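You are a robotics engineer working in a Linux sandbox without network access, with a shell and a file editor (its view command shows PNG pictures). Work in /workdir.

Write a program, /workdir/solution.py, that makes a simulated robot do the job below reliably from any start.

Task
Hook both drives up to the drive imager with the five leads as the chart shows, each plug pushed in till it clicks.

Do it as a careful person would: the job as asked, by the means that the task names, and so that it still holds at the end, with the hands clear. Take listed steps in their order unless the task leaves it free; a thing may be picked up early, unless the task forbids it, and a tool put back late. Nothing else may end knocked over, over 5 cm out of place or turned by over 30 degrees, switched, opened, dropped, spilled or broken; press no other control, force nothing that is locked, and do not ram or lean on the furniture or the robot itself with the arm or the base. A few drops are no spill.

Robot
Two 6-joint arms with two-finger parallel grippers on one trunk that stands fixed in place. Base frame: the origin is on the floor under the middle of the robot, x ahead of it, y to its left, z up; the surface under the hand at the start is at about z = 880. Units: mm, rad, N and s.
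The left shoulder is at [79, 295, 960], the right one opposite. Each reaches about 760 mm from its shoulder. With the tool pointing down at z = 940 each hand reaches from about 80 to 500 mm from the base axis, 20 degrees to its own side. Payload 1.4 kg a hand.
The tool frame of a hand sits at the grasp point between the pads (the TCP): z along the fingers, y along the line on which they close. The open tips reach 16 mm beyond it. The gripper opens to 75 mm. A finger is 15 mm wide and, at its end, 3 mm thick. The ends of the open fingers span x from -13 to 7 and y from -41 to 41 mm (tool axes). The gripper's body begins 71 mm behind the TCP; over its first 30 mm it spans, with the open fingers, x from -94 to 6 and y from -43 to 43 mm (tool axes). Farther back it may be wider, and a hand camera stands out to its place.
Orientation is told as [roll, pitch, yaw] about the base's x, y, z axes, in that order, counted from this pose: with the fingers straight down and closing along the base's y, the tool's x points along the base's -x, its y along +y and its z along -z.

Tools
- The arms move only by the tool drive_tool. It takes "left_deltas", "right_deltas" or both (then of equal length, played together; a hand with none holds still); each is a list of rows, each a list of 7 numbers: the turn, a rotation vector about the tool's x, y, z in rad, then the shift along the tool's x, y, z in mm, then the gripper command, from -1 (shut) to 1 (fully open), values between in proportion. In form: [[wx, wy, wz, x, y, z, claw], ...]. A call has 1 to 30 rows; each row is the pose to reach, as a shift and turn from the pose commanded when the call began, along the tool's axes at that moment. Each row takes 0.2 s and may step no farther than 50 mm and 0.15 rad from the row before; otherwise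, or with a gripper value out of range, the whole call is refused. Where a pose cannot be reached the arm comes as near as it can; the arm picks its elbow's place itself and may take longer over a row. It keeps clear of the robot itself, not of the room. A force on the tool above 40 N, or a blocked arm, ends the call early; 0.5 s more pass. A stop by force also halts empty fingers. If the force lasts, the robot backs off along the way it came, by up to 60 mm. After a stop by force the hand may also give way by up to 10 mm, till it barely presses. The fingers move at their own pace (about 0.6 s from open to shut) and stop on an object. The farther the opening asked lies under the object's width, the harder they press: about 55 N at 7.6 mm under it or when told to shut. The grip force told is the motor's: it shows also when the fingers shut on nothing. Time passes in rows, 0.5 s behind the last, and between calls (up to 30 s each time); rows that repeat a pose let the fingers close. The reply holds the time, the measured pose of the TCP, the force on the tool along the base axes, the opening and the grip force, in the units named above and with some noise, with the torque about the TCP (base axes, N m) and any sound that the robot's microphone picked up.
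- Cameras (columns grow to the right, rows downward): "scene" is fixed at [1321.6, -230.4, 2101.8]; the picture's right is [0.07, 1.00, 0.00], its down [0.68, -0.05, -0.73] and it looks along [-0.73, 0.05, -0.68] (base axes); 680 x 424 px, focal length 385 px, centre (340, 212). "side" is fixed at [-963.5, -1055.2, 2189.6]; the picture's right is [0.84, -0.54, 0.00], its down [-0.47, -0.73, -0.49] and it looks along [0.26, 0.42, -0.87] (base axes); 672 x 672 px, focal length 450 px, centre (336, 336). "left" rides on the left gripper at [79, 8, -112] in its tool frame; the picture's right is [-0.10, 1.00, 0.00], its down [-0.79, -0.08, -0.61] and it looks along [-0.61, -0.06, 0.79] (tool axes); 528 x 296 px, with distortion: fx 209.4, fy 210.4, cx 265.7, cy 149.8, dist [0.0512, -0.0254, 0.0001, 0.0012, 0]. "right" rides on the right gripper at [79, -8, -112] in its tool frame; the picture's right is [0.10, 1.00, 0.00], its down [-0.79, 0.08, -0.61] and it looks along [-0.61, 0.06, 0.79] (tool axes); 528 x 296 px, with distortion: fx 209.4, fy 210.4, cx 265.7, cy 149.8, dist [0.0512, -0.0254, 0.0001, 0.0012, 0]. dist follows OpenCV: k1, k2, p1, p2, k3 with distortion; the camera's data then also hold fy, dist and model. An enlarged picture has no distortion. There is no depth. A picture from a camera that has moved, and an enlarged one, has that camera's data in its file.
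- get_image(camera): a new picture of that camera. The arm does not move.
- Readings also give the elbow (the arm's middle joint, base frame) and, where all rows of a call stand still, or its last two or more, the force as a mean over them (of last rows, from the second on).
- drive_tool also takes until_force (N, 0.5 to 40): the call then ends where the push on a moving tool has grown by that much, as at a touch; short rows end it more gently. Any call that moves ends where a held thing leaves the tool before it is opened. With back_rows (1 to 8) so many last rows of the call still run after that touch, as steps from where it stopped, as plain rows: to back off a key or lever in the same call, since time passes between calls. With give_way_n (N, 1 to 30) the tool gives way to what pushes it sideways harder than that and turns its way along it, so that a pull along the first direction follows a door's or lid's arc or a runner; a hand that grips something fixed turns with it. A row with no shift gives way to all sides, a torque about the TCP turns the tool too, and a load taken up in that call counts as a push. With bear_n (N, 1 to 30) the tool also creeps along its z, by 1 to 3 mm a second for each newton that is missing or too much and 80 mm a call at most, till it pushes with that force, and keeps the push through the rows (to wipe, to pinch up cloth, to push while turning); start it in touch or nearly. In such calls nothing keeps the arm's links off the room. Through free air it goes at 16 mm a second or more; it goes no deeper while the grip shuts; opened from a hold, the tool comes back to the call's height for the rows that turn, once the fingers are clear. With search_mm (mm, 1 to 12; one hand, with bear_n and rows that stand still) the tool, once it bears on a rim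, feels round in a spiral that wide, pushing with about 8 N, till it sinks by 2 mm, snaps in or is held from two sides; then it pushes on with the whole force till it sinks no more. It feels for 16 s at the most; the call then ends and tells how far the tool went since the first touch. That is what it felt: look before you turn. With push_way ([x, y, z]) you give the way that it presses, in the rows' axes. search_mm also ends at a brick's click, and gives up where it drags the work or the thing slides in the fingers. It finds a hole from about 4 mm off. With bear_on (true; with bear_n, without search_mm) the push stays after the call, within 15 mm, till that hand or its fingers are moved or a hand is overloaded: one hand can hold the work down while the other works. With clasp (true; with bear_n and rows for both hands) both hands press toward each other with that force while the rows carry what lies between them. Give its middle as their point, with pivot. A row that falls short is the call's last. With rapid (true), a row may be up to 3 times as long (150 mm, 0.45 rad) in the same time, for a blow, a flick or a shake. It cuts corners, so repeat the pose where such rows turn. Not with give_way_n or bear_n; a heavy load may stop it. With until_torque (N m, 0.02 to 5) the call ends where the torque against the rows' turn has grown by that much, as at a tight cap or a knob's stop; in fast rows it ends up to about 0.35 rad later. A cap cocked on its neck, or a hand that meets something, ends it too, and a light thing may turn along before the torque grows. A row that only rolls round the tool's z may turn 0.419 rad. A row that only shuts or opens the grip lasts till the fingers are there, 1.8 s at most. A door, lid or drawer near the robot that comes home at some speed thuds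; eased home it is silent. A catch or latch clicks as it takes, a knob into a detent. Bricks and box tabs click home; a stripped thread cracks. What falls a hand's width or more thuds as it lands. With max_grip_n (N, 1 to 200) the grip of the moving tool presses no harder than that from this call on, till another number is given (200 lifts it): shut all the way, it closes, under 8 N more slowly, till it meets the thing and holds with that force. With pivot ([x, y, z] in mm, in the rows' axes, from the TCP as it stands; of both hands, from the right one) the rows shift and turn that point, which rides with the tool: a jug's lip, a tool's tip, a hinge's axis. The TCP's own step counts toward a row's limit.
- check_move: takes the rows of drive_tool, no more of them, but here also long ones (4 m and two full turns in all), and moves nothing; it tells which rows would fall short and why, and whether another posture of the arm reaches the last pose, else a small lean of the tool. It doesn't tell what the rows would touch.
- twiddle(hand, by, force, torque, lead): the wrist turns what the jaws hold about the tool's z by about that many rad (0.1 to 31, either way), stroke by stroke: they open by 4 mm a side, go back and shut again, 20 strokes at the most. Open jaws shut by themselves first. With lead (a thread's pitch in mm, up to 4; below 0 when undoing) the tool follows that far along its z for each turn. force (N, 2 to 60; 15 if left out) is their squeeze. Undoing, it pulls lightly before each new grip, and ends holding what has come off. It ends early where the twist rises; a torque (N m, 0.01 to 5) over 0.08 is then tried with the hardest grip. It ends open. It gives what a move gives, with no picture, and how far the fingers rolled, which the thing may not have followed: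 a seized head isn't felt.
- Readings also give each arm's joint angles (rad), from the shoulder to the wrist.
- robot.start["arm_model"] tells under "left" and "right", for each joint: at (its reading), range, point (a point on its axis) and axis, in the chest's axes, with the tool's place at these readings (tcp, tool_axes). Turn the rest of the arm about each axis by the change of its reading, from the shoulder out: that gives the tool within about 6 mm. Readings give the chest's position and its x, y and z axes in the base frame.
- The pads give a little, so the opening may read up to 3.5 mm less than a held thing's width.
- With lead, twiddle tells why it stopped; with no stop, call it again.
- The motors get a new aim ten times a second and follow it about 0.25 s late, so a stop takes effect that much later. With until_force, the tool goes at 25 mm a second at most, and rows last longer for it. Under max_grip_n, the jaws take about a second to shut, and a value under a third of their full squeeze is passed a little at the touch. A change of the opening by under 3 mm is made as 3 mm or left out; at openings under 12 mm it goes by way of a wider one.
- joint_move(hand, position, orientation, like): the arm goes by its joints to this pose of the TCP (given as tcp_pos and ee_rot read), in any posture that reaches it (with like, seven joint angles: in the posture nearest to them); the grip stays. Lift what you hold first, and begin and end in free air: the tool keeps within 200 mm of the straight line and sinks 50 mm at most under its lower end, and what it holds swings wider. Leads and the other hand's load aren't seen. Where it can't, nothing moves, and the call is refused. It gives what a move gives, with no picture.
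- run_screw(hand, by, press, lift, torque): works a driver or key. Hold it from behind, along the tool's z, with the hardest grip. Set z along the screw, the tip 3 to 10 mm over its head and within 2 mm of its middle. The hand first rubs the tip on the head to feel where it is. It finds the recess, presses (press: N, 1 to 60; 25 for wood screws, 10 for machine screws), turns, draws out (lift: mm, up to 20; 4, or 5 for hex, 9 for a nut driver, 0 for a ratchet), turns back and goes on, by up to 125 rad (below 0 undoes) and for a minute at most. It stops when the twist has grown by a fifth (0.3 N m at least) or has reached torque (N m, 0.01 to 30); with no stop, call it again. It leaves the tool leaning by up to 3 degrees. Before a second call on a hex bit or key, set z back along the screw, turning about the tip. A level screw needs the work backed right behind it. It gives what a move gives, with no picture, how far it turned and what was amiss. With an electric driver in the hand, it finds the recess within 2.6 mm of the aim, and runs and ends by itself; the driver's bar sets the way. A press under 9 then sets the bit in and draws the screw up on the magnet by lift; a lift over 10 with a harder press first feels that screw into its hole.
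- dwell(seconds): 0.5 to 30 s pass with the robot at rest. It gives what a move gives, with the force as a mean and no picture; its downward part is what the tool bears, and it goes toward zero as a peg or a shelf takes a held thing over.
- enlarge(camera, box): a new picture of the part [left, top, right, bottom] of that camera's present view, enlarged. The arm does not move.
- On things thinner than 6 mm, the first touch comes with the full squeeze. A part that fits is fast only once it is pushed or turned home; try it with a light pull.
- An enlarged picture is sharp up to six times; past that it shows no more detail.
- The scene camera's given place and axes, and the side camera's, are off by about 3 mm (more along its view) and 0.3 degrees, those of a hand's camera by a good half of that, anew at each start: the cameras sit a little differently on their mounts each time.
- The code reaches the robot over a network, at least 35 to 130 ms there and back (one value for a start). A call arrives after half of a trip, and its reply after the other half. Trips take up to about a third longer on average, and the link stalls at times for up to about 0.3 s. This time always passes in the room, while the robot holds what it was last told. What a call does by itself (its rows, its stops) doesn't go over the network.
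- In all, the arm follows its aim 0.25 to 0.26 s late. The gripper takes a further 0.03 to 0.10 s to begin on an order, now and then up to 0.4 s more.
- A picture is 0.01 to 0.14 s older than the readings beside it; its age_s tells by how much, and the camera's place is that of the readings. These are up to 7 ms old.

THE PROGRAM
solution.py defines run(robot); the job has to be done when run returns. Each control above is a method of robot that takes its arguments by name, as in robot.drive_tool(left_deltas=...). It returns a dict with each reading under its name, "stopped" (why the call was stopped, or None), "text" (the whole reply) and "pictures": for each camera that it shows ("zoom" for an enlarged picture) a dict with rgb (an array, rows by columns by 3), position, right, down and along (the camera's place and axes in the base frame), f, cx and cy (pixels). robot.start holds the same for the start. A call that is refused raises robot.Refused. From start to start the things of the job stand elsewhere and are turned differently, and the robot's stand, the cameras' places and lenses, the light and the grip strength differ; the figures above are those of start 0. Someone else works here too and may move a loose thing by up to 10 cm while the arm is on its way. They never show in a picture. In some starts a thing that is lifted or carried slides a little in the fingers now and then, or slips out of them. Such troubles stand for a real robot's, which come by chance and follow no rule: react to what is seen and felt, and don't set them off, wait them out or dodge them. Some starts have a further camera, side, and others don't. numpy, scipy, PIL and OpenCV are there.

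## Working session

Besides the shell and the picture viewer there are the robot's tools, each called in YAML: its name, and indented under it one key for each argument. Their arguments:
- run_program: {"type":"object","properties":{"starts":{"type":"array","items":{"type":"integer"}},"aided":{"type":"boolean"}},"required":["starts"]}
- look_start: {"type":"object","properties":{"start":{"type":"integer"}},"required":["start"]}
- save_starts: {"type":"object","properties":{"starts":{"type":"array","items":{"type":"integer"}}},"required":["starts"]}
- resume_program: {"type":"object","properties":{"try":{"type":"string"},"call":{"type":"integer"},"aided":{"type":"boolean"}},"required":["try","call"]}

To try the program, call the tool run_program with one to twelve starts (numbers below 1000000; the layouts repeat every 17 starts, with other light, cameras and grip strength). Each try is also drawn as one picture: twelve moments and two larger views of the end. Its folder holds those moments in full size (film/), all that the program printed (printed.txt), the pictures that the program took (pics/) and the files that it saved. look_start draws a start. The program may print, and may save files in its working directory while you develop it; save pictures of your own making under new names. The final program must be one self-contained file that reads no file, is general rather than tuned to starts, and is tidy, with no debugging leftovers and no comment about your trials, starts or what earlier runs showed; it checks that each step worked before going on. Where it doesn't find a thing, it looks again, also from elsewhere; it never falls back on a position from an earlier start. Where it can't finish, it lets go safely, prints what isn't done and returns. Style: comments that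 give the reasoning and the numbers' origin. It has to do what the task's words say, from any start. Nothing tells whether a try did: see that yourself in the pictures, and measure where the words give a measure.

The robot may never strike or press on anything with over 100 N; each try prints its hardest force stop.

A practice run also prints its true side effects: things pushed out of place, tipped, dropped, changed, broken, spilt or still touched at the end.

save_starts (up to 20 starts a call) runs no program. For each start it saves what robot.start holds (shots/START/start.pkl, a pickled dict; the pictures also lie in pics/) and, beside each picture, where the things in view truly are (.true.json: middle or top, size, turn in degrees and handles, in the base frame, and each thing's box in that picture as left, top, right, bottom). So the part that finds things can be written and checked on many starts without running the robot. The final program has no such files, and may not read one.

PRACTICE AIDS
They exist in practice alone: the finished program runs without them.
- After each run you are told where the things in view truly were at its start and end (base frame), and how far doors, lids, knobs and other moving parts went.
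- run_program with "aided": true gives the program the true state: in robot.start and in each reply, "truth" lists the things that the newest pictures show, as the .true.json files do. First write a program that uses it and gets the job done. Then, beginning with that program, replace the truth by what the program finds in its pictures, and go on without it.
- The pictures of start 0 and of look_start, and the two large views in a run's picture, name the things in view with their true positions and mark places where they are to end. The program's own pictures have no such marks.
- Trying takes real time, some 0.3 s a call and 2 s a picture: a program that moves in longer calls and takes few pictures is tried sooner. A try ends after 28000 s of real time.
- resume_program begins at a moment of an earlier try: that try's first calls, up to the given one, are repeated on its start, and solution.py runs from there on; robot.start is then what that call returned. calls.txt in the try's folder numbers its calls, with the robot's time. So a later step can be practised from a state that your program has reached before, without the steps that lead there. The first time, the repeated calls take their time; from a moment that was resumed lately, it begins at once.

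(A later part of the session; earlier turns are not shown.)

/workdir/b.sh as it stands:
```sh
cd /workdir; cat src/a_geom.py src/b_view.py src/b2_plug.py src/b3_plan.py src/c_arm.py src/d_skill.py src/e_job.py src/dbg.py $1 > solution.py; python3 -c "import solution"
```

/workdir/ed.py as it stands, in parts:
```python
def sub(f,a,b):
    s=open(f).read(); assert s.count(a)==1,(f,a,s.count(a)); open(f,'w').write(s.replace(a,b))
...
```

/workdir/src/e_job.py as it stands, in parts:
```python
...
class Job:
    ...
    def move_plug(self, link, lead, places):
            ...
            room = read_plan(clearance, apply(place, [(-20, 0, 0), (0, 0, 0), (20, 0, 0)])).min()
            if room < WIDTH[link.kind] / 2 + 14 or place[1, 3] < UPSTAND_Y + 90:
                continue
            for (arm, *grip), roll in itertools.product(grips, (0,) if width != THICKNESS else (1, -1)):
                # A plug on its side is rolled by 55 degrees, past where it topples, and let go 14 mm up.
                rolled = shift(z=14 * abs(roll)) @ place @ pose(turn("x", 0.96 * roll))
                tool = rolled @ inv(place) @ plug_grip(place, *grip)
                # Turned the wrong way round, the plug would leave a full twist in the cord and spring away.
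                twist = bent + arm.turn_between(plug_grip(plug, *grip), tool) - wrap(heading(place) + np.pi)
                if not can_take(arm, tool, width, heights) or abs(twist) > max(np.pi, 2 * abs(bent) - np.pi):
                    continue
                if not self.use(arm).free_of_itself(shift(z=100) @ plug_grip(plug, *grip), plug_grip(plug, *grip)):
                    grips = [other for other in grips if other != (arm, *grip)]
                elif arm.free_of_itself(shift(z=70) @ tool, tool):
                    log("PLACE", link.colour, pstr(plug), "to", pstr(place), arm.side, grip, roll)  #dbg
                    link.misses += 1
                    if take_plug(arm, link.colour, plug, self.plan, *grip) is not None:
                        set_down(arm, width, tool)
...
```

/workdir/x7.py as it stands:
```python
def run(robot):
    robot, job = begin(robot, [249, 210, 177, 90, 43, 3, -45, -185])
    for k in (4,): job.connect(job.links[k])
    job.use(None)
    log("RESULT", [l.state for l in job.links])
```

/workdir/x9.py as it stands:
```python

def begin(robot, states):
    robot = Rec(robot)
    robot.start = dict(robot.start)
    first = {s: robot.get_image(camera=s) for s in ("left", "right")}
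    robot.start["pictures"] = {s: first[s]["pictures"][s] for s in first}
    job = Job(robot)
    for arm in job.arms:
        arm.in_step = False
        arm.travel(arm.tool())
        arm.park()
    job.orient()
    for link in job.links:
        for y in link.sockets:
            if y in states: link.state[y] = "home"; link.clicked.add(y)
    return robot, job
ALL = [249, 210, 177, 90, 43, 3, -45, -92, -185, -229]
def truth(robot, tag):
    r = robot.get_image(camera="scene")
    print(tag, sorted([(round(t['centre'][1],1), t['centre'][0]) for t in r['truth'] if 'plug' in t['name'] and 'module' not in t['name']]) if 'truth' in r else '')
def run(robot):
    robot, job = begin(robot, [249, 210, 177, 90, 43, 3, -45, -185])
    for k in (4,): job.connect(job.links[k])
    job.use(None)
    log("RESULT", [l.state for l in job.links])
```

```bash
cd /workdir; cat src/c_arm.py
```

```text
# ---------------------------------------------------------------- one arm

# The finger's pad in the tool's x and z, from its outline in the hand camera's picture.
PAD = np.array([(7, 15), (-5, 15), (-15, 2), (-25, -15), (-36, -35), (-94, -62), (10, -62)], float)
# The hand cameras' nominal lens; it only picks the part to enlarge, whose picture has its own data.
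LENS = {"f": 209.4, "centre": np.array([265.7, 149.8]), "size": np.array([528, 296])}
BENCH_Z = 740.0      # a desk's height: a first guess, which the pictures then correct
# How unsure an arm's errors (see Arm.errors) are at first: its readings are out by 2 to 6 degrees.
FIRST_SPREAD = np.array([0.04, 0.02, 0.02, 0.05, 0.05, 0.05, 20, 20, 10, 1.5, 1.5, 1.5])
DRIFT = np.r_[np.full(3, 0.001), np.full(3, 0.002), np.full(3, 0.3), np.zeros(3)]   # from look to look
PLAY = np.r_[np.full(3, 0.005), np.full(3, 1.0)]   # what sag and backlash add to the camera's pose


def hand_points(opening):
    """Points on the fingers, the gripper's body and the camera (tool frame)."""
    pad = np.vstack([np.linspace(a, b, 6) for a, b in zip(PAD, np.roll(PAD, -1, axis=0))])
    fingers = [(x, side * y, z) for x, z in pad for side in (1, -1)
               for y in (opening / 2, opening / 2 + 3 + 0.36 * (15 - z))]
    body = block(np.linspace(-94, 10, 5), np.linspace(-55, 55, 5), (-71, -130, -200))
    return np.vstack([fingers, body, block((65, 95), (-24, 24), (-127, -97))])


def keeps_clear(heights, tool, opening):
    """Whether the hand, in this pose, stays above all that stands on the bench."""
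    points = apply(tool, hand_points(opening))
    return np.all(points[:, 2] > read_plan(heights, points) - 5)


class Arm:
    """Moves one hand in the bench frame and learns, from pictures of the devices, how its
    readings differ from where it truly is."""

    def __init__(self, robot, side):
        self.robot, self.side, self.sign = robot, side, 1 if side == "left" else -1
        self.reply = robot.start
        self.told, self.in_step = self.read(), True     # the last command, and whether it is known exactly
        self.opening = self.reply[side + "_width"]
        self.mount = inv(self.read()) @ camera_pose(robot.start["pictures"][side])
        # Errors of the six joint readings (rad), the bench origin in the base frame and the
        # camera's error on its mount (mm), with their covariance.
        self.errors = np.zeros(12)
        self.spread = np.diag(FIRST_SPREAD**2)
        self.play = np.eye(4)            # what these left unexplained at the last look (tool frame)
        self.mat, self.oriented = None, False   # the mat's hue in its camera, and whether it has found the devices
        self.aim = np.array([0.0, 0.7])  # how far beside a socket to aim: the joints' friction lands a plug low

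    def get(self, name):
        return np.array(self.reply[f"{self.side}_{name}"])

    def read(self):
        return pose(turn("xyz", self.get("ee_rot")) @ DOWN, self.get("tcp_pos"))

    def true_from(self, read):
        return shift(*-self.errors[6:9]) @ forward(self.sign, inverse(self.sign, read)[0] + self.errors[:6]) @ self.play

    def joints_for(self, tool):
        q, stretch = inverse(self.sign, shift(*self.errors[6:9]) @ tool @ inv(self.play))
        return q - self.errors[:6], stretch

    def read_for(self, tool):
        return forward(self.sign, self.joints_for(tool)[0])

    def tool(self):
        return self.true_from(self.read())

    def camera_on_tool(self):
        return shift(*self.errors[9:]) @ self.mount

    def slack(self, tool):
        """How far inside the arm's reach a pose lies (rad; 250 mm of stretch count as one)."""
        q, stretch = self.joints_for(tool)
        return min((q - JOINT_LOW).min(), (JOINT_HIGH - q).min(), (MOST_STRETCH - stretch) / 250)

    def turn_between(self, start, goal):
        """About how far the hand turns round the vertical from one pose to another. The wrist can't go
        all the way round, so that may be the longer way."""
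        change = self.joints_for(goal)[0] - self.joints_for(start)[0]
        return change[0] - change[5]

    def eased(self, tool):
        """The pose with its fingers leant outward as far as the wrist's range and the reach ask."""
        x, y, _ = tool[:3, 3] + self.errors[6:9] - arm_root(self.sign)
        axis = np.array([y, -x, 0]) / np.hypot(x, y)
        for _ in range(12):
            q, stretch = self.joints_for(tool)
            excess = max((q[3] - JOINT_HIGH[3]) / 2, (stretch - MOST_STRETCH) / 300)
            if excess <= 0:
                break
            tool = pose(Rotation.from_rotvec(axis * min(excess + 0.002, 0.1)).as_matrix() @ tool[:3, :3], tool[:3, 3])
        return tool

    def rows_between(self, start, goal, speed):
        """Readings along a straight line, the wrist's joints turning evenly, within a row's limits."""
        q0, q1 = self.joints_for(start)[0], self.joints_for(goal)[0]
        count = 1
        while True:
            rows = [self.read_for(self.eased(pose(self.true_from(forward(self.sign, q0 + (q1 - q0) * share))[:3, :3],
                                                  (start + (goal - start) * share)[:3, 3])))
                    for share in np.linspace(0, 1, count + 1)[1:-1]] + [self.read_for(goal)]
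            steps = np.array([untwist(inv(a) @ b) for a, b in zip([self.read_for(start)] + rows, rows)])
            # A row may go 0.15 rad and 50 mm; a seventh of that is kept to spare.
            pace = (np.linalg.norm(steps.reshape(-1, 2, 3), axis=2) / (0.13, 42)).max()
            if pace <= speed or count > 200:
                return rows
            count = int(np.ceil(count * pace / speed))

    def move(self, *goals, opening=None, hold=1, speed=1.0, smooth=False):
        """Pass through these poses and hold the last for some rows. False if the arm didn't get there."""
        goals = [self.true_from(self.told), *map(self.eased, goals)]
        if any(self.slack(goal) < -0.08 for goal in goals[1:]):
            log("OUT OF REACH", [round(self.slack(goal), 2) for goal in goals], pstr(goals[-1]))  #dbg
            return False
        path = [row for start, goal in zip(goals, goals[1:]) for row in self.rows_between(start, goal, speed)]
        if smooth:    # a mean over 4 rows, one swing of a hanging lead, doesn't set it swinging
            joints = np.array([inverse(self.sign, T)[0] for T in [self.told] * 3 + path + path[-1:] * 3])
            path = [forward(self.sign, joints[k:k + 4].mean(0)) for k in range(len(joints) - 3)]
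        self.opening = self.opening if opening is None else opening
        return self.drive(path + [self.read_for(goals[-1])] * hold)

    def drive(self, reads, **options):
        """Send a row for each of these readings. False if the robot stopped or refused."""
        for first in range(0, len(reads), 30):
            part = reads[first:first + 30]
            try:
                self.reply = self.robot.drive_tool(**self.rows(part), **options)
            except self.robot.Refused:
                log("REFUSED", sys.exc_info()[1])  #dbg
                return False
            self.told = part[-1]
            if self.reply["stopped"]:
                log("STOP", self.reply["stopped"])  #dbg
                self.told, self.in_step = self.read(), False
                return False
        return True

    def rows(self, reads):
        claw = float(self.opening / 37.5 - 1)
        return {self.side + "_deltas": [[*map(float, untwist(inv(self.told) @ T)), claw] for T in reads]}

    def free_of_itself(self, *tools):
        """Whether the robot's own body lets the hand pass through these poses."""
        try:
            reply = self.robot.check_move(**self.rows([self.read_for(self.eased(T)) for T in tools]))
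        except self.robot.Refused:
            return False
        if "would fall short" in reply["text"]: log("   check:", reply["text"][:150])  #dbg
        return "would fall short" not in reply["text"]

    def lag(self):
        return np.linalg.norm((self.told - self.read())[:3, 3])

    def catch_up(self):
        """Rows count from the last command. That isn't known after a stop, nor after a row that fell
        short, of which only a lag beyond the 6 mm that friction leaves in free air tells. A move by
        the joints to where the hand is makes it known again."""
        if self.lag() > 6 or not self.in_step:
            log("RESYNC", (self.told - self.read())[:3, 3], self.in_step)  #dbg
            self.told = self.read()
            try:
                self.reply = self.robot.joint_move(hand=self.side, position=self.get("tcp_pos").tolist(),
                                                   orientation=self.get("ee_rot").tolist(),
                                                   like=self.get("joint angles").tolist())
                self.in_step = not self.reply["stopped"]
                if self.lag() > 2 or not self.in_step: log("RESYNC MOVED", self.lag(), self.reply["stopped"])  #dbg
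            except self.robot.Refused:
                log("RESYNC REFUSED", sys.exc_info()[1])  #dbg
                self.in_step = False

    def travel(self, *goals, **options):
        """Move into free air. False if the hand was stopped or ends far from its goal."""
        arrived = self.move(*goals, **options) and self.lag() < 16
        if self.lag() >= 16: log("FELL SHORT", (self.told - self.read())[:3, 3])  #dbg
        self.catch_up()
        return arrived

    def touch_down(self, tool, beyond=0.0):
        """Go down to a pose, or this far beyond it, unless the fingers touch before: in free air the
        force reads under 4 N, seldom 5. Friction leaves the hand up to 10 mm behind its command, the
        more the farther out it is. Tells how far above the pose it ends."""
        lag = (self.true_from(self.told) - self.tool())[:3, 3]
        aim = shift(*lag[:2], np.clip(lag[2], -3, 0) + 1) @ tool
        step = np.linalg.norm((self.told[:3, 3] - arm_root(self.sign))[:2]) / 120
        moving = self.move(*(shift(z=z) @ aim for z in (16, 11, 8, 6, 4, 2, 0)), speed=0.3)
        for _ in range(5):
            short = self.tool()[2, 3] - tool[2, 3]
            log("    short", round(short, 1), (self.tool() - tool)[:2, 3], "F", self.get("wrist_force"))  #dbg
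            if not moving or short < 1 - beyond or self.get("wrist_force")[2] > (6.5 if short > 2 else 4.5):
                break
            aim = shift(z=-step) @ aim
            moving = self.move(aim, speed=0.05)
        return self.tool()[2, 3] - tool[2, 3]

    def folded(self, outward, reach=190, height=180):
        """Drawn in and raised: the whole hand is then more than 370 mm above the bench."""
        bearing = self.sign * outward
        place = arm_root(self.sign) + [reach * np.cos(bearing), reach * np.sin(bearing), height]
        return self.true_from(tool_pose(place, bearing, 0.6))

    def park(self):
        """Fold the arm first and only then swing it, so that it passes over what stands by. From close
        by the trunk, which bars that way, it first has to reach out."""
        if np.linalg.norm((self.true_from(self.told) - self.folded(0.4))[:3, 3]) > 20:
            x, y, _ = self.told[:3, 3] - arm_root(self.sign)
            outward = max(0.0, self.sign * np.arctan2(y, x))
            if not self.travel(self.folded(outward), self.folded(0.4), opening=75, hold=0):
                self.travel(self.folded(0, 360, 40), self.folded(0), self.folded(0.4), hold=0)

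    def hidden_by_hand(self, view):
        """A mask of what the fingers and the gripper's body cover in this hand's picture."""
        inner = self.get("width") / 2 - 1.5
        fingers = [[(x + dx, side * y, z + 2) for x, z in PAD for dx in (2, -2)
                    for y in (inner, inner + 6.5 + 0.36 * (15 - z))] for side in (1, -1)]
        tool = view.camera @ inv(self.camera_on_tool())
        return view.covered_by(apply(tool, solid) for solid in fingers + [block((-96, 8), (-60, 60), (-75, -62))])

    def look(self, at=None, width=None):
        """A picture of the whole view, or of a patch this wide (mm) round a point."""
        box = np.r_[0, 0, LENS["size"]]
        if at is not None:
            point = apply(inv(self.tool() @ self.camera_on_tool()), at)
            half = LENS["size"] / 2 * np.clip(width * LENS["f"] / point[2] / LENS["size"][0], 1 / 6, 1)
            middle = np.clip(LENS["centre"] + LENS["f"] * point[:2] / point[2], half, LENS["size"] - half)
            box = np.r_[middle - half, middle + half]
        picture = self.robot.enlarge(camera=self.side, box=[int(round(b)) for b in box])["pictures"]["zoom"]
        read = camera_pose(picture) @ inv(self.mount)
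        view = View(picture, self.true_from(read) @ self.camera_on_tool(), self.mat)
        view.read = read
        return view

    def pin(self, views, camera, spread, hidden):
        """Fit pictures from one pose, the widest first, to the devices, from this guess of the camera's
        pose and its covariance. Gives the share of edges found in the best one, and both anew."""
        best = 0.0
        for view in views:
            guess, view.camera = view.camera, camera
            mask = np.maximum(self.hidden_by_hand(view), view.covered_by(hidden))
            fit = fit_devices(view, spread, mask, least=10 if best else 25)
            view.camera = guess
            log("  cal fit", fit and round(fit[2], 2), fit and untwist(inv(camera) @ fit[0]) * [57, 57, 57, 1, 1, 1])  #dbg
            if fit and fit[2] > 0.5:
                camera, spread, best = fit[0], np.linalg.inv(np.linalg.inv(spread) + fit[1]), max(best, fit[2])
        return best, camera, spread

    def calibrate(self, views, hidden=()):
        """Learn the arm's errors from these pictures by a Kalman filter's step. Tells whether the
        devices were recognised. If they fit poorly, what was learnt in other postures is doubted."""
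        def camera(errors):
            tool = shift(*-errors[6:9]) @ forward(self.sign, joints + errors[:6])
            return tool @ shift(*errors[9:]) @ self.mount

        joints = inverse(self.sign, views[0].read)[0]
        expected = camera(self.errors)
        J = np.array([untwist(inv(expected) @ camera(self.errors + d)) / 1e-4 for d in np.eye(12) * 1e-4]).T
        best = (0.0,)
        for doubt in (DRIFT, FIRST_SPREAD / 2):
            if best[0] < 0.7:
                prior = self.spread + np.diag(doubt**2)
                before = J @ prior @ J.T + np.diag(PLAY**2)
                fit = self.pin(views, expected, before, hidden)
                best = (*fit, before, prior) if fit[0] > best[0] + 0.1 else best
        if not best[0]:
            log("calibrate failed")  #dbg
            return False
        _, found, after, before, prior = best
        gain = prior @ J.T @ np.linalg.inv(before)
        self.errors = self.errors + gain @ untwist(inv(expected) @ found)
        self.spread = prior - gain @ (before - after) @ gain.T
        self.play = self.camera_on_tool() @ inv(camera(self.errors)) @ found @ inv(self.camera_on_tool())
        for view in views:
            view.camera = found
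        return True

    def find_devices(self):
        """Look for the devices from above, from further places if need be."""
        for x, y, yaw in ((450, 170, 0.0), (450, 40, -0.3), (360, 170, 0.0), (480, 280, 0.0), (380, 20, -0.3)):
            self.errors, self.play, self.mat = np.r_[np.zeros(8), BENCH_Z, np.zeros(3)], np.eye(4), None
            self.spread = np.diag(FIRST_SPREAD**2)
            self.move(tool_pose((x, self.sign * y, 230), self.sign * yaw, 0.0))
            view = self.look()
            x, y, yaw, score = labels_in(view)
            log("labels", self.side, x, y, yaw, score)  #dbg
            # A turn of the devices on the bench is the same as an error of the arm's first joint.
            root = arm_root(self.sign) * [1, 1, 0]
            self.errors[0], self.mat = self.sign * yaw, view.mat
            self.errors[6:9] = root + turn("z", -yaw) @ ([x, y, BENCH_Z] - root)
            view = self.look((20, 0, 40), 560)
            if score > 0.25 and self.calibrate([view]):
                # What lies just before the devices is the mat for certain.
                uv = view.project(block(np.arange(-100, -10, 3), np.arange(-250, 250, 3), (0,)))
                self.mat = commonest_hue(sample(view.soft, uv[view.inside(uv)]))
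                # A single view tells turns from shifts only poorly: stay open to the next ones.
                self.spread += np.diag(FIRST_SPREAD**2) / 16
                self.oriented = True
                return True
        return False

    def look_over(self, plan, x, y):
        """Add a patch of 560 x 300 mm round this point to the plan. It is seen in the upper half of
        the picture, which the fingers don't hide; 260 mm is as high as they can point straight down."""
        for back in np.arange(x - 70, -210, -10):
            tool = self.eased(tool_pose((back, max(y, UPSTAND_Y + 110), 260), 0, 0))
            camera = tool @ self.camera_on_tool()
            ray = camera[:3, :3] @ (0, -LENS["centre"][1] / LENS["f"], 1)
            if camera[0, 3] - ray[0] * camera[2, 3] / ray[2] < x - 130:
                break
        self.travel(tool, opening=75)
        self.calibrate([self.look()], plan.seated)
        for opening in (75, 14):     # what the fingers hide at one opening shows at the other
            if opening != self.opening:
                self.move(opening=opening, hold=2)
            view = self.look((x, y, 0), 560)
            plan.add(view, self.hidden_by_hand(view))
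```

```bash
cd /workdir; cat > /tmp/e4.py <<'E'
from ed import *
sub('src/c_arm.py','return change[0] - change[5]','return self.sign * (change[5] - change[0])')
sub('src/e_job.py','twist = bent + arm.turn_between','wound = bent + arm.turn_between')
sub('src/e_job.py','abs(twist) > max','abs(wound) > max')
E
cat ed.py; PYTHONPATH=. python3 /tmp/e4.py; cat x6.py x7.py > x9.py; sh b.sh x9.py; python3 final.py /tmp/fin.py; cat src/b3_plan.py; cat src/dbg.py
```

```text
def sub(f,a,b):
    s=open(f).read(); assert s.count(a)==1,(f,a,s.count(a)); open(f,'w').write(s.replace(a,b))
def between(f,a,b,new):
    s=open(f).read(); assert s.count(a)==1,(f,a,s.count(a)); i=s.index(a); j=s.index(b,i+1) if b else len(s); open(f,'w').write(s[:i]+new+s[j:])
undefined set()
unused []
unused attrs []
1908 lines; 0 over 120


# ---------------------------------------------------------------- what lies on the bench

CELL = 1.5                               # the plan's cell: a cord is almost three of them wide
GRID = np.dstack(np.meshgrid(np.arange(-310, 290, CELL), np.arange(-520, 560, CELL), indexing="ij"))
COARSEST = 3.0                           # mm a pixel at which a cord can still be seen
CORD_LENGTH, STRIDE = 300.0, 6.0         # from boot to boot, and the step in which it is traced
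FRONT_X = -245.0                         # the bench's front edge lies 5 to 30 mm beyond this
UPSTAND_Y = -470.0                       # the board that stands 40 mm beyond the mat's right edge


def cells_in(x, y):
    """A mask of the plan's cells within these two ranges."""
    return (GRID[..., 0] > x[0]) & (GRID[..., 0] < x[1]) & (GRID[..., 1] > y[0]) & (GRID[..., 1] < y[1])


def read_plan(plan, points):
    cells = (np.asarray(points)[..., :2] - GRID[0, 0]) / CELL
    return ndimage.map_coordinates(plan, np.moveaxis(cells, -1, 0), order=1, mode="nearest")


def disc(radius):
    return cv2.getStructuringElement(cv2.MORPH_ELLIPSE, (2 * round(radius / CELL) + 1,) * 2)


def distance_to(mask):
    return ndimage.distance_transform_edt(~mask) * CELL if mask.any() else np.full(mask.shape, 999.0)


def sure_part(cord, other):
    """A trace that gets to its lead's other boot 45 mm too soon has cut across a loop. It isn't known
    where, so a point can only be counted from the nearer plug, and each trace keeps its own half."""
    gaps = np.linalg.norm(cord - other[0], axis=1)
    end = gaps.argmin()
    return cord[:end // 2 + 2] if gaps[end] < 15 and end * STRIDE < CORD_LENGTH - 45 else cord


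def ways_along(cord):
    """The directions of a trace's strides, counted on beyond a half turn from its far end back. On a lead
    that is in a socket at that end, they tell how far the cord has bent from straight out."""
    return np.unwrap(np.arctan2(*np.diff(cord, axis=0).T[::-1])[::-1])[::-1]


class Loose:
    """A lead that isn't in at both ends: the plugs that are seen on the bench, and its cord as traced
    from each. Where no plug is seen, this much cord is unseen before the trace begins."""

    def __init__(self, colour, plugs, cords, unseen=0.0):
        self.colour, self.plugs, self.unseen = colour, plugs, unseen
        self.cords = list(map(sure_part, cords, cords[::-1])) if len(cords) == 2 else cords
        bodies = [apply(plug, [(x, y * WIDTH[KIND[colour]] / 2, 0) for x in (-14, 0, 18) for y in (-1, 0, 1)])
                  for plug in plugs]
        self.points = np.vstack([*cords, *(body[:, :2] for body in bodies)])
        self.middle = np.mean([plug[:2, 3] for plug in plugs] or [cords[0][0]], axis=0)
        self.hangs = len(plugs) < 2 and cords[0][:, 0].min() < FRONT_X      # over the front edge, perhaps
        self.crossed = np.triu(np.linalg.norm(cords[0][:, None] - cords[0], axis=2) < STRIDE, 10).any()

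    def gap_to(self, points):
        return np.linalg.norm(np.asarray(points)[..., None, :2] - self.points, axis=-1).min(-1)

    def lies_in(self, x, y):
        return np.any(np.all((self.points > (x[0], y[0])) & (self.points < (x[1], y[1])), axis=1))


class Plan:
    """The bench from above, put together from the sharpest pictures of each place."""

    def __init__(self, seated):
        self.seated = seated             # the corners of the plugs that are in their sockets
        self.views, self.source = [], np.zeros(GRID.shape[:2], int)
        self.grain = np.full(GRID.shape[:2], COARSEST, np.float32)
        self.maps = {name: np.zeros_like(self.grain) for name in (*HUE, "mat")}

    def add(self, view, hidden):
        """Take over from this picture the cells that it shows more sharply than those before it."""
        hidden = cv2.dilate(np.maximum(hidden, view.covered_by(DEVICES + self.seated)), np.ones((5, 5)))
        for name in self.maps:
            view.maps[name] *= 1 - hidden
        points = apply(inv(view.camera), np.insert(GRID, 2, CORD_RADIUS, axis=2))
        uv = view.pixels(points)
        seen = view.inside(uv) & (points[..., 2] > 20) & (sample(hidden, uv) < 0.5)
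        grain = np.sqrt(np.maximum(points[..., 2], 0) ** 3 / view.camera[2, 3]) / view.f
        # A plug is cut off at a picture's border, so another picture is preferred there.
        grain = np.minimum(grain + 1.0 * (distance_to(~seen) < 25), np.maximum(grain, COARSEST - 0.1))
        better = seen & (grain < self.grain)
        self.grain[better], self.source[better] = grain[better], len(self.views)
        for name, plan in self.maps.items():
            plan[better] = sample(view.maps[name], uv)[better]
        self.views.append(view)
        self.seen = self.grain < COARSEST
        # The mat with the leads on it: 25 mm fill even two plugs side by side; its rim is left out.
        bare = np.uint8((self.maps["mat"] > 0.5) | ~self.seen)
        self.mat = self.seen & (cv2.erode(cv2.dilate(bare, disc(25)), disc(29)) > 0)

    def heights(self):
        """How high what stands on each cell reaches, with some millimetres to spare all round."""
        tall = self.seen & ~self.mat & cells_in((-200, 999), (UPSTAND_Y + 50, 999))
        heights = np.where(tall | (GRID[..., 1] < UPSTAND_Y), 340.0, 0.0).astype(np.float32)
        for corners in DEVICES + self.seated:
            x, y, z = np.sort(corners, axis=0)[[0, -1]].T
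            heights = np.maximum(heights, np.float32(z[1] + 9) * cells_in(x, y))
        return cv2.dilate(heights, disc(4))

    def plugs(self, colour):
        """The plugs of this colour that lie on the mat, the best seen first."""
        # Only a plug's body holds a disc of 4.2 mm radius: the cords are 4 mm thick.
        room = distance_to(self.maps[colour] * self.mat < 0.5)
        found = []
        for _ in range(8):
            cell = np.unravel_index(room.argmax(), room.shape)
            if room[cell] < 4.2:
                break
            near, view = np.linalg.norm(GRID - GRID[cell], axis=2) < 14, self.views[self.source[cell]]
            middle = view.project(np.append(GRID[near & (room > 0.8 * room[cell])].mean(0), CORD_RADIUS))
            plug, share = plug_at(view, colour, view.on_level(middle, THICKNESS / 2))
            room[near] = 0
            if share > 0.55 and all(np.linalg.norm((plug - other)[:3, 3]) > 8 for _, other in found):
                found.append((share, plug))
                room[np.linalg.norm(GRID - plug[:2, 3], axis=2) < 16] = 0
        return [plug for _, plug in sorted(found, key=lambda pair: -pair[0])]

    def follow(self, colour, plug):
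        """The cord from this plug's boot on, as far as it can be seen: the best of many paths
        that grow by a stride at a time, keep to its colour and bend little."""
        ridge = np.where(self.mat, np.minimum(cv2.GaussianBlur(self.maps[colour], (0, 0), 0.8), 0.8) - 0.15, -0.03)
        paths = apply(plug, [[(-HALF_BODY - BOOT_LENGTH, 0, 0)]])[..., :2]
        ways, scores, bends = np.array([heading(plug) + np.pi]), np.zeros(1), np.linspace(-0.4, 0.4, 9)
        best = 0.0, paths[0]
        for _ in range(int(CORD_LENGTH / STRIDE)):
            ways = (ways[:, None] + bends).ravel()
            parent = np.repeat(np.arange(len(paths)), len(bends))
            step = STRIDE * np.c_[np.cos(ways), np.sin(ways)]
            ends = paths[parent, -1] + step
            scores = ((scores[:, None] - 1.5 * bends**2).ravel()
                      + (read_plan(ridge, ends) + read_plan(ridge, ends - step / 2)) / 2)
            order = np.argsort(-scores)
            _, first = np.unique(np.round(np.c_[ends / 2, ways / 0.15])[order], axis=0, return_index=True)
            keep = order[np.sort(first)[:300]]
            paths = np.append(paths[parent[keep]], ends[keep, None], axis=1)
            ways, scores = ways[keep], scores[keep]
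            if scores[0] > best[0]:
                best = scores[0], paths[0]
        return best[1]

    def loose(self, colour):
        """The leads of this colour that have a plug on the mat."""
        traced = [(plug, self.follow(colour, plug)) for plug in self.plugs(colour)]
        for k, (plug, cord) in enumerate(traced):
            if len(cord) < 4:        # a boot and a tip look alike where something hides the cord
                plug = plug @ pose(turn("y" if abs(plug[2, 1]) > 0.7 else "z", np.pi))
                traced[k] = max(traced[k], (plug, self.follow(colour, plug)), key=lambda t: len(t[1]))
        traced.sort(key=lambda t: -len(t[1]))
        # Two plugs are of one lead if the cords traced from them meet, the more so at their boots.
        pairs = []
        for i, k in itertools.combinations(range(len(traced)), 2):
            gaps = np.linalg.norm(traced[i][1][:, None] - traced[k][1], axis=2)
            if gaps.min() < 60:
                pairs.append((gaps.min() + 0.2 * (gaps[0].min() + gaps[:, 0].min()), (i, k)))
        leads, free = [], set(range(len(traced)))
        for group in [pair for _, pair in sorted(pairs)] + [(k,) for k in sorted(free)]:
            if free.issuperset(group):
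                free.difference_update(group)
                leads.append(Loose(colour, *zip(*(traced[k] for k in group))))
        return leads

    def trailing(self, colour, plug):
        """The lead that has this plug in a socket, from its cord alone; None if too little of it shows.
        It stands above the bench, so the plan has it displaced and enlarged."""
        view = self.views[0]
        cord = self.follow(colour, pose(plug[:3, :3], view.on_level(view.project(plug[:3, 3]), CORD_RADIUS)))
        seen = STRIDE * (len(cord) - 1) * (1 - SOCKET_Z / view.camera[2, 3])
        return Loose(colour, [], [cord[::-1]], max(0, CORD_LENGTH - seen)) if seen > CORD_LENGTH / 2 else None

    def clearance(self, but=None):
        """Each cell's distance to the nearest lead, loose or plugged in, but for one."""
        taken = np.zeros(GRID.shape[:2], bool)
        for colour in HUE:
            cells = (self.maps[colour] > 0.3) & self.mat
            if but and colour == but.colour:
                cells[cells] = but.gap_to(GRID[cells]) > 16
            taken |= cells
        for corners in self.seated:
            taken |= cells_in(*np.sort(corners, axis=0)[[0, -1]].T[:2])
        return distance_to(taken)

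    def lies_on(self, upper, lower):
        """Whether one lead hides more of another, along that one's middle line, than the other way round."""
        def hides(a, b):
            line = np.vstack([cord[:-1] + np.diff(cord, axis=0) * t for cord in b.cords for t in np.arange(4) / 4])
            line = line[a.gap_to(line) < 8]
            return np.clip(read_plan(self.maps[a.colour] - self.maps[b.colour], line) - 0.2, 0, 1).sum()
        return hides(upper, lower) > 0.3 + hides(lower, upper)

import json, pickle, builtins, sys, traceback
np.set_printoptions(suppress=True, linewidth=200, precision=2)
def log(*a):
    with open('log.txt','a') as f: builtins.print(*a,file=f)
class Rec:
    def __init__(s,robot): pickle.dump(robot.start,open('start.pkl','wb')); s.robot=robot; s.start=robot.start; s.Refused=robot.Refused; s.n=0
    def __getattr__(s,name):
        def f(**kw):
            r=getattr(s.robot,name)(**kw); s.n+=1; s.last=r
            with open('rec.jsonl','a') as fh:
                fh.write(json.dumps({'n':s.n,'call':name,'kw':kw,'r':{k:v for k,v in r.items() if k not in('pictures','text')},'text':r['text'][:300]},default=lambda o:o.tolist())+'\n')
            return r
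        return f
def state(A,tag=''):
    T=A.tool(); e=Rotation.from_matrix(T[:3,:3]@DOWN).as_euler('ZYX',degrees=True)
    q=inverse(A.sign,A.read())[0]; qt=inverse(A.sign,A.told)[0]
    extra={k:v for k,v in A.reply.items() if not k.startswith(('left','right','chest','pictures','text','clock','stopped','truth','arm_model','stops so far'))}
    log(A.robot.n,tag,A.side,T[:3,3].round(1),e.round(1),'cmd-read',(A.told-A.read())[:3,3].round(1),'dq',np.round((qt-q)*1000).astype(int),'F',A.get('wrist_force'),'M',A.get('ft_torque'),'w',A.get('width'),A.get('finger_force'),A.reply['stopped'] or '',extra or '')
def outside(robot,X,r,cams=('scene',)):
    for cam in cams:
        p=robot.start['pictures'][cam] if cam in robot.start['pictures'] else robot.get_image(camera=cam)['pictures'][cam]
        d=np.array(X,float)-p['position']; u,v=p['cx']+p['f']*(d@p['right'])/(d@p['along']), p['cy']+p['f']*(d@p['down'])/(d@p['along'])
        h=r*p['f']/np.linalg.norm(d); H,W=p['rgb'].shape[:2]
        robot.enlarge(camera=cam,box=[int(max(0,u-h)),int(max(0,v-h*H/W)),int(min(W,u+h)),int(min(H,v+h*H/W))])
def pstr(T):
    return f"{T[:3,3].round(1)} ypr {Rotation.from_matrix(T[:3,:3]).as_euler('ZYX',degrees=True).round(1)}"
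def overlay(view,plugs,name=None,k=2,devices=False):
    im=cv2.resize(view.rgb[:,:,::-1].astype(np.uint8),None,fx=k,fy=k,interpolation=cv2.INTER_CUBIC)
    for colour,T,*rest in plugs:
        _,uv,_,c=plug_outline(view,T,KIND[colour])
        for p,cc in zip(uv,c): cv2.circle(im,tuple(np.clip((p*k-0.5)*8,-9e4,9e4).round().astype(int).tolist()),7,(255,255,255) if cc else (255,0,255),-1,cv2.LINE_AA,3)
        if rest: cv2.putText(im,'%.2f'%rest[0],tuple(np.clip(view.project(T[:3,3])*k,-9e3,9e3).astype(int).tolist()),0,0.4,(255,255,0),1)
    if devices:
        for p in device_edges_in(view,view.camera,np.zeros(view.size[::-1],np.float32))[1]: cv2.circle(im,tuple(((p*k-0.5)*8).round().astype(int).tolist()),6,(0,255,0),-1,cv2.LINE_AA,3)
    if name: cv2.imwrite(name,im)
    return im
def keep(view,name):
    with open(name+'.pkl','wb') as f: pickle.dump({'rgb':view.rgb.astype(np.uint8),'f':view.f,'cx':view.centre[0],'cy':view.centre[1],'camera':view.camera,'mat':view.mat,'hidden':getattr(view,'hidden',np.zeros(1)).astype(bool)},f)
def draw_plan(P,plugs=(),cords=(),name=None,marks=()):
    im=np.zeros(P.grain.shape+(3,),np.float32); im[P.grain<3]=40; im+=P.maps['mat'][...,None]*50
    for c,bgr in (('blue',(255,90,0)),('green',(0,220,0)),('red',(0,0,255)),('yellow',(0,220,220))):
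        m=P.maps[c][...,None]; im=im*(1-m)+m*np.array(bgr)
    im=im[::-1,::-1].astype(np.uint8).copy()
    def px(p): return tuple(int(round(8*a)) for a in ((GRID[0,-1,1]-p[1])/CELL,(GRID[-1,0,0]-p[0])/CELL))
    for c,T,*sh in plugs:
        w=WIDTH[KIND[c]]/2; pts=[px(p) for p in apply(T,[(-14,-w,0),(14,-w,0),(24,0,0),(14,w,0),(-14,w,0)])]
        cv2.polylines(im,[np.array(pts)],True,(255,255,255) if abs(T[2,2])>0.8 else (255,0,255),1,cv2.LINE_AA,3)
        if sh: cv2.putText(im,'%d'%(100*sh[0]),tuple(a//8+4 for a in pts[2]),0,0.33,(255,255,255))
    for c in cords:
        for p in c: cv2.circle(im,px(p),8,(255,255,255),-1,cv2.LINE_AA,3)
    for p in marks: cv2.circle(im,px(p),40,(255,0,255),1,cv2.LINE_AA,3)
    if name: cv2.imwrite(name,im)
    return im
def show(job):
    n=job.arms[0].robot.n
    draw_plan(job.plan,[(l.colour,T) for l in job.loose for T in l.plugs],[c for l in job.loose for c in l.cords],'plan%03d.png'%n)
    log(n,'seen',' | '.join(l.colour+' '+' '.join('(%d,%d,%d%s)'%(T[0,3],T[1,3],np.degrees(heading(T)),'' if lies_flat(T) else ' SIDE') for T in l.plugs)+' %s'%[len(c)*6-6 for c in l.cords] for l in job.loose))
_pending=[]; _look=Arm.look; _drive=Arm.drive
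def _flush():
    with open('views.jsonl','a') as f:
        for n,v in _pending: f.write(json.dumps({'n':n,'camera':v.camera.tolist(),'mat':v.mat.tolist()})+'\n')
    _pending.clear()
def _mylook(self,*a,**k):
    v=_look(self,*a,**k); _pending.append((getattr(self.robot,'n',0),v)); return v
def _mydrive(self,*a,**k):
    _flush(); return _drive(self,*a,**k)
Arm.look=_mylook; Arm.drive=_mydrive
```

```bash
cd /workdir; ls runs | tail -20; sh lg3.sh runs/052_start205 blue 170 | tail -120; cat lg.sh lg2.sh lg3.sh st.py
```

```text
047_start5065
047_start71
048_start5018
049_start5018
050_start5018
051_start5018
052_start204
052_start205
052_start206
052_start207
052_start208
052_start209
052_start210
052_start211
052_start212
052_start213
052_start214
052_start224
053_start205
054_start205
627 blue (-154,-367,-38 SIDE) [96]
632 blue (-154,-367,-38 SIDE) [96]
642 blue (-156,-366,-37 SIDE) [90]
CARRY blue [-156 -366] by right at [-234 -303] longer 222 to -288 cost 415 448
673 blue (-94,-337,-53) (-145,-214,60 SIDE) [138, 102]
678 blue (-94,-337,-53) (-145,-214,60 SIDE) [138, 102]
688 blue (-95,-336,-54) (-146,-213,61 SIDE) [174, 54]
PLUG blue [-95 -336 5] [-54 -0 1] to -229 right tilt 0
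711 blue (-135,-205,102 SIDE) [126]
PLACE blue [-135 -205 7] [102 -1. 88] to [-110. -379. 5] ypr [-51 0. 0.] right [0, False] -1
736 blue (-88,-294,37) [300]
PLUG blue [-88 -294 5] [37 -1 0] to -92 right tilt 0
745 blue (-88,-293,37) [300]
SWING blue right [-96 -343] 54 [-215 -265 21.] [-53 0. 180.]
767 blue (-143,-282,59 SIDE) [300]
PLACE blue [-144. -282 7] [59 -0 89] to [-150. -379. 5] ypr [-51 0. 0.] right [0, False] -1
calibrate failed
796 blue (-106,-350,76 SIDE) [300]
PLACE blue [-106 -350 7] [76 -0 88] to [-130. -361. 5] ypr [-28 0. 0.] right [0, False] -1
calibrate failed
828 blue (-127,-360,96 SIDE) [300]
SWING blue right [-79 -399] 66 [-206 -264 21.] [-76 0. 180.]
STOP (right hand): the held thing left the tool
849 blue (-111,-308,19 SIDE) [300]
PLACE blue [-111 -308 7] [19 0 90] to [-150. -343. 5] ypr [-51 0. 0.] right [0, False] -1
880 blue (-131,-325,56 SIDE) [300]
PLACE blue [-131 -325 7] [56 -0 89] to [-170. -361. 5] ypr [-51 0. 0.] right [0, False] -1
calibrate failed
906 blue (-118,-315,10 SIDE) [300]
SWING blue right [-121 -370] 78 [-198 -262 21.] [-53 0. 180.]
===== ('source serial', 'imager source serial')
===== ('source data', 'imager source data')
===== ('source power', 'imager source power')
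===== ('imager target power', 'target power')
===== ('imager target data', 'target data')
965 blue (-149,-246,96 SIDE) [300]
PLACE blue [-149 -246 7] [96 -0 89] to [-170. -79. 5] ypr [51 0. 0.] right [0, False] 1
988 blue (-165,-76,32) [24]
PLUG blue [-165 -76 5] [32 1 -3] to -92 right tilt 0
1002 blue (-166,-78,40) [24]
NO DRAW 0
PLUG blue [-166 -78 10] [40 15 1] to -92 right tilt 0
1012 blue (-166,-79,41) [24]
PLUG blue [-166 -79 10] [41 14 0] to -92 right tilt 0
1026 blue (-164,-80,40) [30]
NO DRAW 0
PLUG blue [-164 -80 5] [40 0 0] to -92 right tilt 0
1036 blue (-164,-79,41) [24]
PLUG blue [-164 -79 5] [41 1 -3] to -92 right tilt 0
1046 blue (-164,-80,41) [24]
NO DRAW 0
PLUG blue [-164 -80 5] [41 1 2.] to -92 right tilt 0
1056 blue (-164,-80,41) [24]
PLUG blue [-164 -80 5] [41 1. 2] to -92 right tilt 0
1066 blue (-163,-80,41) [30]
NO DRAW 0
PLUG blue [-163 -80 5] [41 0 0] to -92 right tilt 0
1076 blue (-166,-80,39) [24]
PLUG blue [-166 -80 10] [39 14 4] to -92 right tilt 0
1090 blue (-163,-82,44) [30]
NO DRAW 0
PLUG blue [-163 -82 5] [44 1 -5.] to -92 right tilt 0
1100 blue (-163,-82,46) [30]
PLUG blue [-163 -82 5] [46 1 1] to -92 right tilt 0
1110 blue (-163,-81,44) [30]
NO DRAW 0
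PLUG blue [-163 -81 5] [44 1 1] to -92 right tilt 0
1120 blue (-163,-82,41) [30]
PLUG blue [-163 -82 5] [41 1 -1] to -92 right tilt 0
1130 blue (-163,-82,43) [24]
NO DRAW 0
PLUG blue [-163 -82 8] [43 9 -0] to -92 right tilt 0
1144 blue (-163,-82,43) [30]
PLUG blue [-163 -82 5] [43 0 -2] to -92 right tilt 0
===== ('source serial', 'imager source serial')
===== ('source data', 'imager source data')
===== ('source power', 'imager source power')
===== ('imager target power', 'target power')
===== ('imager target data', 'target data')
1192 blue (-163,-82,42) [30]
NO DRAW 0
PLUG blue [-163 -82 5] [42 1 3] to -92 right tilt 0
1206 blue (-166,-81,44) [24]
PLUG blue [-166 -81 5] [45. 1 1] to -92 right tilt 0
1216 blue (-166,-82,41) [24]
NO DRAW 0
PLUG blue [-166 -82 8.] [41 11 3] to -92 right tilt 0
1230 blue (-166,-82,41) [24]
PLUG blue [-166 -82 5] [41 1 3] to -92 right tilt 0
1240 blue (-166,-82,42) [30]
NO DRAW 0
PLUG blue [-166 -82 5] [42 1. 3] to -92 right tilt 0
1250 blue (-166,-82,42) [24]
PLUG blue [-166 -82 5] [42 2. 3.] to -92 right tilt 0
1264 blue (-165,-111,20 SIDE) [30]
NO DRAW 0
PLACE blue [-165 -111 7] [20 -0 91] to [-190. -133. 5] ypr [51 0. 0.] right [0, False] 1
1306 blue (-184,-142,27 SIDE) [30]
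PLACE blue [-184 -142 7] [27 0 92] to [-70. -361. 5] ypr [-28 0. 0.] right [0, False] -1
1367 blue (-184,-142,27 SIDE) [30]
NO DRAW 0
PLACE blue [-184 -142 7] [27 1. 92] to [-70. -361. 5] ypr [-28 0. 0.] right [0, False] -1
1428 blue (-184,-142,27 SIDE) [30]
PLACE blue [-184 -142 7] [27 0 92.] to [-70. -361. 5] ypr [-28 0. 0.] right [0, False] -1
1489 blue (-184,-142,27 SIDE) [30]
NO DRAW 0
PLACE blue [-184 -142 7] [27 1 89] to [-70. -361. 5] ypr [-28 0. 0.] right [0, False] -1
1550 blue (-184,-142,27 SIDE) [30]
PLACE blue [-184. -142 7] [27 0 90] to [-70. -361. 5] ypr [-28 0. 0.] right [0, False] -1
1613 blue (-184,-142,27 SIDE) [30]
NO DRAW 0
PLACE blue [-184. -142 7] [27 0 92] to [-70. -361. 5] ypr [-28 0. 0.] right [0, False] -1
1676 blue (-184,-142,27 SIDE) [30]
PLACE blue [-184. -142 7] [27 1 91.] to [-70. -361. 5] ypr [-28 0. 0.] right [0, False] -1
1737 blue (-183,-142,27 SIDE) [30]
NO DRAW 0
PLACE blue [-183 -142 7] [27. 1 88] to [-70. -361. 5] ypr [-28 0. 0.] right [0, False] -1
1800 blue (-183,-142,27 SIDE) [30]
PLACE blue [-183 -142 7] [27 1. 93] to [-70. -361. 5] ypr [-28 0. 0.] right [0, False] -1
RESULT [(<<run_path>.Link object at 0x7f339145d350>, 'imager target data', 'empty')]
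# compact log view
grep -v -e '^  cal ' -e 'in hand' -e 'check:' -e '^labels' $1/log.txt | sed -E 's/ +/ /g; s/\[ /[/g; s/ \]/]/g; s/ dq \[[^]]*\]//; s/ M \[[^]]*\]//; s/; the commanded pose is now the measured one//; s/ tcp \[[^]]*\]//' | cut -c1-${2:-200}
# coarse log view
sh lg.sh $1 ${2:-170} | grep -E 'seen|AGAIN|ERROR|DRAW|SWING| site |PLUG|PLACE|CARRY|=====|PUSH|STOP|stuck|REFUSED|OUT OF|RESULT|calibrate failed|in socket' | sed -E 's/ ypr / /; s/ \[300, 300\]//g'
# events only; 'seen' lines only for the named colour
sh lg2.sh $1 400 | grep -v 'in socket.*\[-\?0\.[0-9]* ' | awk -v c="${2:-none}" '/ seen /{n=split($0,a,"|"); s=$1; for(i=1;i<=n;i++) if(index(a[i],c)) {sub(/^[0-9]+ seen/,"",a[i]); s=s a[i]}; if(c!="none") print s; next} /PUSH OK/{next} {print}' | sed -E 's/ lean [0-9.]+//; s/stopped in row [0-9]+ //; s/\(the readings.*//; s/\.[0-9]+//g' | cut -c1-${3:-130}
import sys,glob,re,numpy as np
outs=[]
for run in sorted(glob.glob(f'runs/{sys.argv[1]}_*')):
    L=open(run+'/log.txt').read().split('\n'); s=''; cur=None
    for l in L:
        if l.startswith('PLUG'):
            m=re.match(r'PLUG (\w+).* to (-?[\d.]+) (\w+)',l); s+=f' | {m[1][0]}{int(float(m[2]))}{m[3][0].upper()}'; n=0
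        elif l.startswith('    tip'):
            n+=1
            if n%2==0: s+='.'
        elif l.startswith('   push') and 'snap' in l: s+=l.split()[1]
        elif 'PUSH FAILED' in l: s+='X'+('s' if 'True' in l else '')
        elif l.startswith('CARRY'): s+=' | C'+l.split()[1][0]
        elif 'CARRY FAILED' in l: s+='X'
        elif l.startswith(('DRAW','PLACE','SWING','AGAIN')): s+=' | '+l.split()[0]
        elif 'left the tool' in l: s+='(slip)'
        elif 'passed its limit' in l: s+='(F)'
        elif 'in socket' in l:
            m=re.search(r'\[\s*(-?[\d.]+).*\] ([\d.]+)$',l); outs.append((float(m[1]),float(m[2])))
        elif l.startswith(('RESULT','ERROR')): s+=' '+l
    print(run[5:],s.replace(' | ',' '))
o=np.array(outs); print('out',np.sort(o[:,0])[:14],'max',o[:,0].max(),'share',np.sort(o[:,1])[:8])
```

```bash
cd /workdir; sh lg.sh runs/052_start205 150 | grep -n -A22 "^688 seen" | cut -c1-170; sed -n 700,714p runs/052_start205/calls.txt | cut -c1-150; sh lg3.sh runs/052_start205 blue 150 | head -80
```

```text
265:688 seen blue (-95,-336,-54) (-146,-213,61 SIDE) [174, 54]
266-PLUG blue [-95.5 -336.5 5.5] ypr [-54.1 -0.6 1.6] to -229.0 right tilt 0.5
267- hover [-93.1 -335.7 6.1] ypr [-54.3 0.1 0.1] 0.9904761904761905
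268- short 1.5 [-0.83 -0.48] F [0.4 -0.6 0.]
269- short -1.9 [-1.19 -0.78] F [0.6 -0.3 0.7]
270-693 down right [-98.4 -330.8 16.3] [-54.3 -28.8 0.2] cmd-read [-1.4 -0.2 -1.6] F [0.6 -0.3 0.7] w 24.7 0.1 
271-694 shut right [-98.6 -330.6 16.3] [-54.3 -28.8 0.2] cmd-read [-1.2 -0.4 -1.6] F [0.4 0.5 1.3] w 14.0 59.9 
272- tip [-12.8 0.7 0.5] ypr [0.1 -0.5 -1.3] miss [1.45 -6.08] aim [-0.46 -0.97]
273- tip [1.3 -0.3 -0.3] ypr [-0.1 -0.2 1.] miss [-0.36 0.01] aim [-0.46 -0.97]
274- push 18 snap 6.5 [-0.9 1.2 -2.7]
275- push 18 None 7.4 [-8.5 -2.8 1.6]
276- PUSH OK
277-711 seen blue (-135,-205,102 SIDE) [126]
278-PLACE blue [-135.4 -205.4 7.6] ypr [102.7 -1. 88.6] to [-110. -379. 5.5] ypr [-51.6 0. 0.] right [0.55, False] -1
279- hover [-135.9 -204.4 8.6] ypr [102.8 -0.5 90.4] 0.98989898989899
280- short 1.8 [0.41 1.07] F [1. 0.7 0.1]
281- short -0.5 [-0.27 0.97] F [0. -0.3 0.6]
282-719 down right [-134.6 -210.4 19.9] [103.2 -32. -0.5] cmd-read [-1.6 -0.3 -2.3] F [0. -0.3 0.6] w 20.5 0.1 
283-720 shut right [-135.1 -210.6 18.9] [102.9 -32.1 -0.2] cmd-read [-1.1 -0.1 -1.3] F [-0.9 0.6 -0.2] w 10.0 59.7 
284- short 5.6 [2.39 1.22] F [-1.2 -0.4 1.7]
285- short 5.8 [2.61 0.83] F [-1.7 -0.3 2.1]
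286- short 6.3 [2.42 0.94] F [-2.1 -0.1 3.]
287- short 6.3 [2.43 0.84] F [-3. -0.5 2.6]
700 1007.6 s enlarge
701 1007.8 s enlarge
702 1009.5 s drive_tool
703 1011.1 s drive_tool
704 1011.9 s drive_tool
705 1013.2 s drive_tool
706 1014.8 s drive_tool
707 1016.8 s drive_tool
708 1016.8 s enlarge
709 1017.0 s enlarge
710 1018.6 s drive_tool
711 1018.6 s enlarge
712 1020.9 s check_move
713 1021.0 s check_move
714 1021.0 s check_move
===== ('source serial', 'imager source serial')
20 blue (-101,76,-1) (-99,132,-2) 
CARRY blue [-100 104] by right at [-250 109] longer 150 to -264 cost 13 89
49 blue (-226,-335,-144) (-75,-233,5) [282, 204] 
PLUG green [-100 33 5] [1 -0 0] to 177 left tilt 0
74
PLUG green [-92 -1 5] [-62 -0 -1] to 3 left tilt 0
===== ('source data', 'imager source data')
113 blue (-75,-233,4) (-226,-335,-144) [204, 84] 
 site 264 for red taken by yellow 189
CARRY yellow [-46 283] by left at [-173 363] longer 162 to 366 cost 22 291
140 blue (-75,-233,5) (-225,-335,-144) [204, 84] 
 site 264 for red taken by yellow 189
CARRY yellow [-74 346] by left at [-217 388] longer 150 to 366 cost 10 320
168 blue (-226,-334,-145) (-75,-233,5) [282, 204] 
CARRY red [-108 -122] by left at [-247 -72] longer 150 to 246 cost 0 189
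197 blue (-76,-233,5) (-225,-335,-144) [198, 84] 
PLUG red [-80 207 5] [-5 -0 0] to 43 left tilt 0
STOP (left hand): the force on the tool passed its limit at 40 N 
230
PLUG red [-90 183 5] [50 -0 -2] to 210 left tilt 0
===== ('source power', 'imager source power')
261 blue (-225,-335,-144) (-76,-233,5) [282, 204] 
PLUG yellow [-76 324 5] [-6. -0 -1] to 90 left tilt 0
STOP (left hand): the arm was blocked
287
PLUG yellow [-99 269 4] [66 7 1] to 249 left tilt 0
STOP (left hand): the arm was blocked
===== ('imager target power', 'target power')
317 blue (-75,-233,5) (-225,-334,-144) [204, 84] 
322 blue (-75,-233,5) (-225,-334,-144) [204, 84] 
CARRY yellow [76 -370] by right at [-71 -354] longer 162 to -114 cost 12 14
calibrate failed
352 blue (-76,-233,5) (-226,-335,-144) [198, 84] 
PLUG yellow [-83 -66 5] [10 -0 -1] to -45 right tilt 0
391 blue (-76,-235,4) [216] 
PLUG yellow [-58 -146 4] [-23. 6 1] to -185 right tilt 0
===== ('imager target data', 'target data')
423 blue (-226,-335,-144) (-76,-233,5) [120, 204]
428 blue (-226,-335,-144) (-76,-233,5) [120, 204]
438 blue (-226,-335,-144) (-78,-232,3 SIDE) [120, 186]
CARRY blue [-152 -284] by right at [-195 -274] longer 150 to -276 cost 0 26
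calibrate failed
 CARRY FAILED
463 blue (-229,-338,-142) (-80,-233,6) [120, 198]
468 blue (-229,-338,-142) (-80,-233,6) [120, 198]
478 blue (-229,-338,-142) (-82,-231,6 SIDE) [120, 186]
CARRY blue [-156 -284] by right at [-196 -275] longer 150 to -276 cost 80 106
calibrate failed
 CARRY FAILED
502 blue (-230,-339,-142) (-85,-232,10) [120, 192]
507 blue (-230,-339,-142) (-85,-232,10) [120, 192]
517 blue (-87,-231,9 SIDE) (-230,-339,-142) [120, 120]
CARRY blue [-159 -285] by right at [-210 -244] longer 198 to -276 cost 184 210
 CARRY FAILED
537 blue (-230,-339,-142) (-84,-232,10) [126, 198]
542 blue (-230,-339,-142) (-84,-232,10) [126, 198]
552 blue (-230,-339,-142) (-87,-231,9 SIDE) [120, 180]
CARRY blue [-159 -285] by right at [-194 -278] longer 150 to -276 cost 170 196
 CARRY FAILED
576 blue (-230,-338,-135) (-89,-253,1 SIDE) [72, 108]
581 blue (-230,-338,-135) (-89,-253,1 SIDE) [72, 108]
591 blue (-230,-338,-135) (-90,-253,1 SIDE) [78, 108]
CARRY blue [-160 -296] by right at [-201 -246] longer 210 to -276 cost 458 485
calibrate failed
627 blue (-154,-367,-38 SIDE) [96]
632 blue (-154,-367,-38 SIDE) [96]
642 blue (-156,-366,-37 SIDE) [90]
CARRY blue [-156 -366] by right at [-234 -303] longer 222 to -288 cost 415 448
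673 blue (-94,-337,-53) (-145,-214,60 SIDE) [138, 102]
678 blue (-94,-337,-53) (-145,-214,60 SIDE) [138, 102]
688 blue (-95,-336,-54) (-146,-213,61 SIDE) [174, 54]
PLUG blue [-95 -336 5] [-54 -0 1] to -229 right tilt 0
711 blue (-135,-205,102 SIDE) [126]
PLACE blue [-135 -205 7] [102 -1. 88] to [-110. -379. 5] ypr [-51 0. 0.] right [0, False] -1
736 blue (-88,-294,37) [300]
PLUG blue [-88 -294 5] [37 -1 0] to -92 right tilt 0
745 blue (-88,-293,37) [300]
SWING blue right [-96 -343] 54 [-215 -265 21.] [-53 0. 180.]
767 blue (-143,-282,59 SIDE) [300]
```

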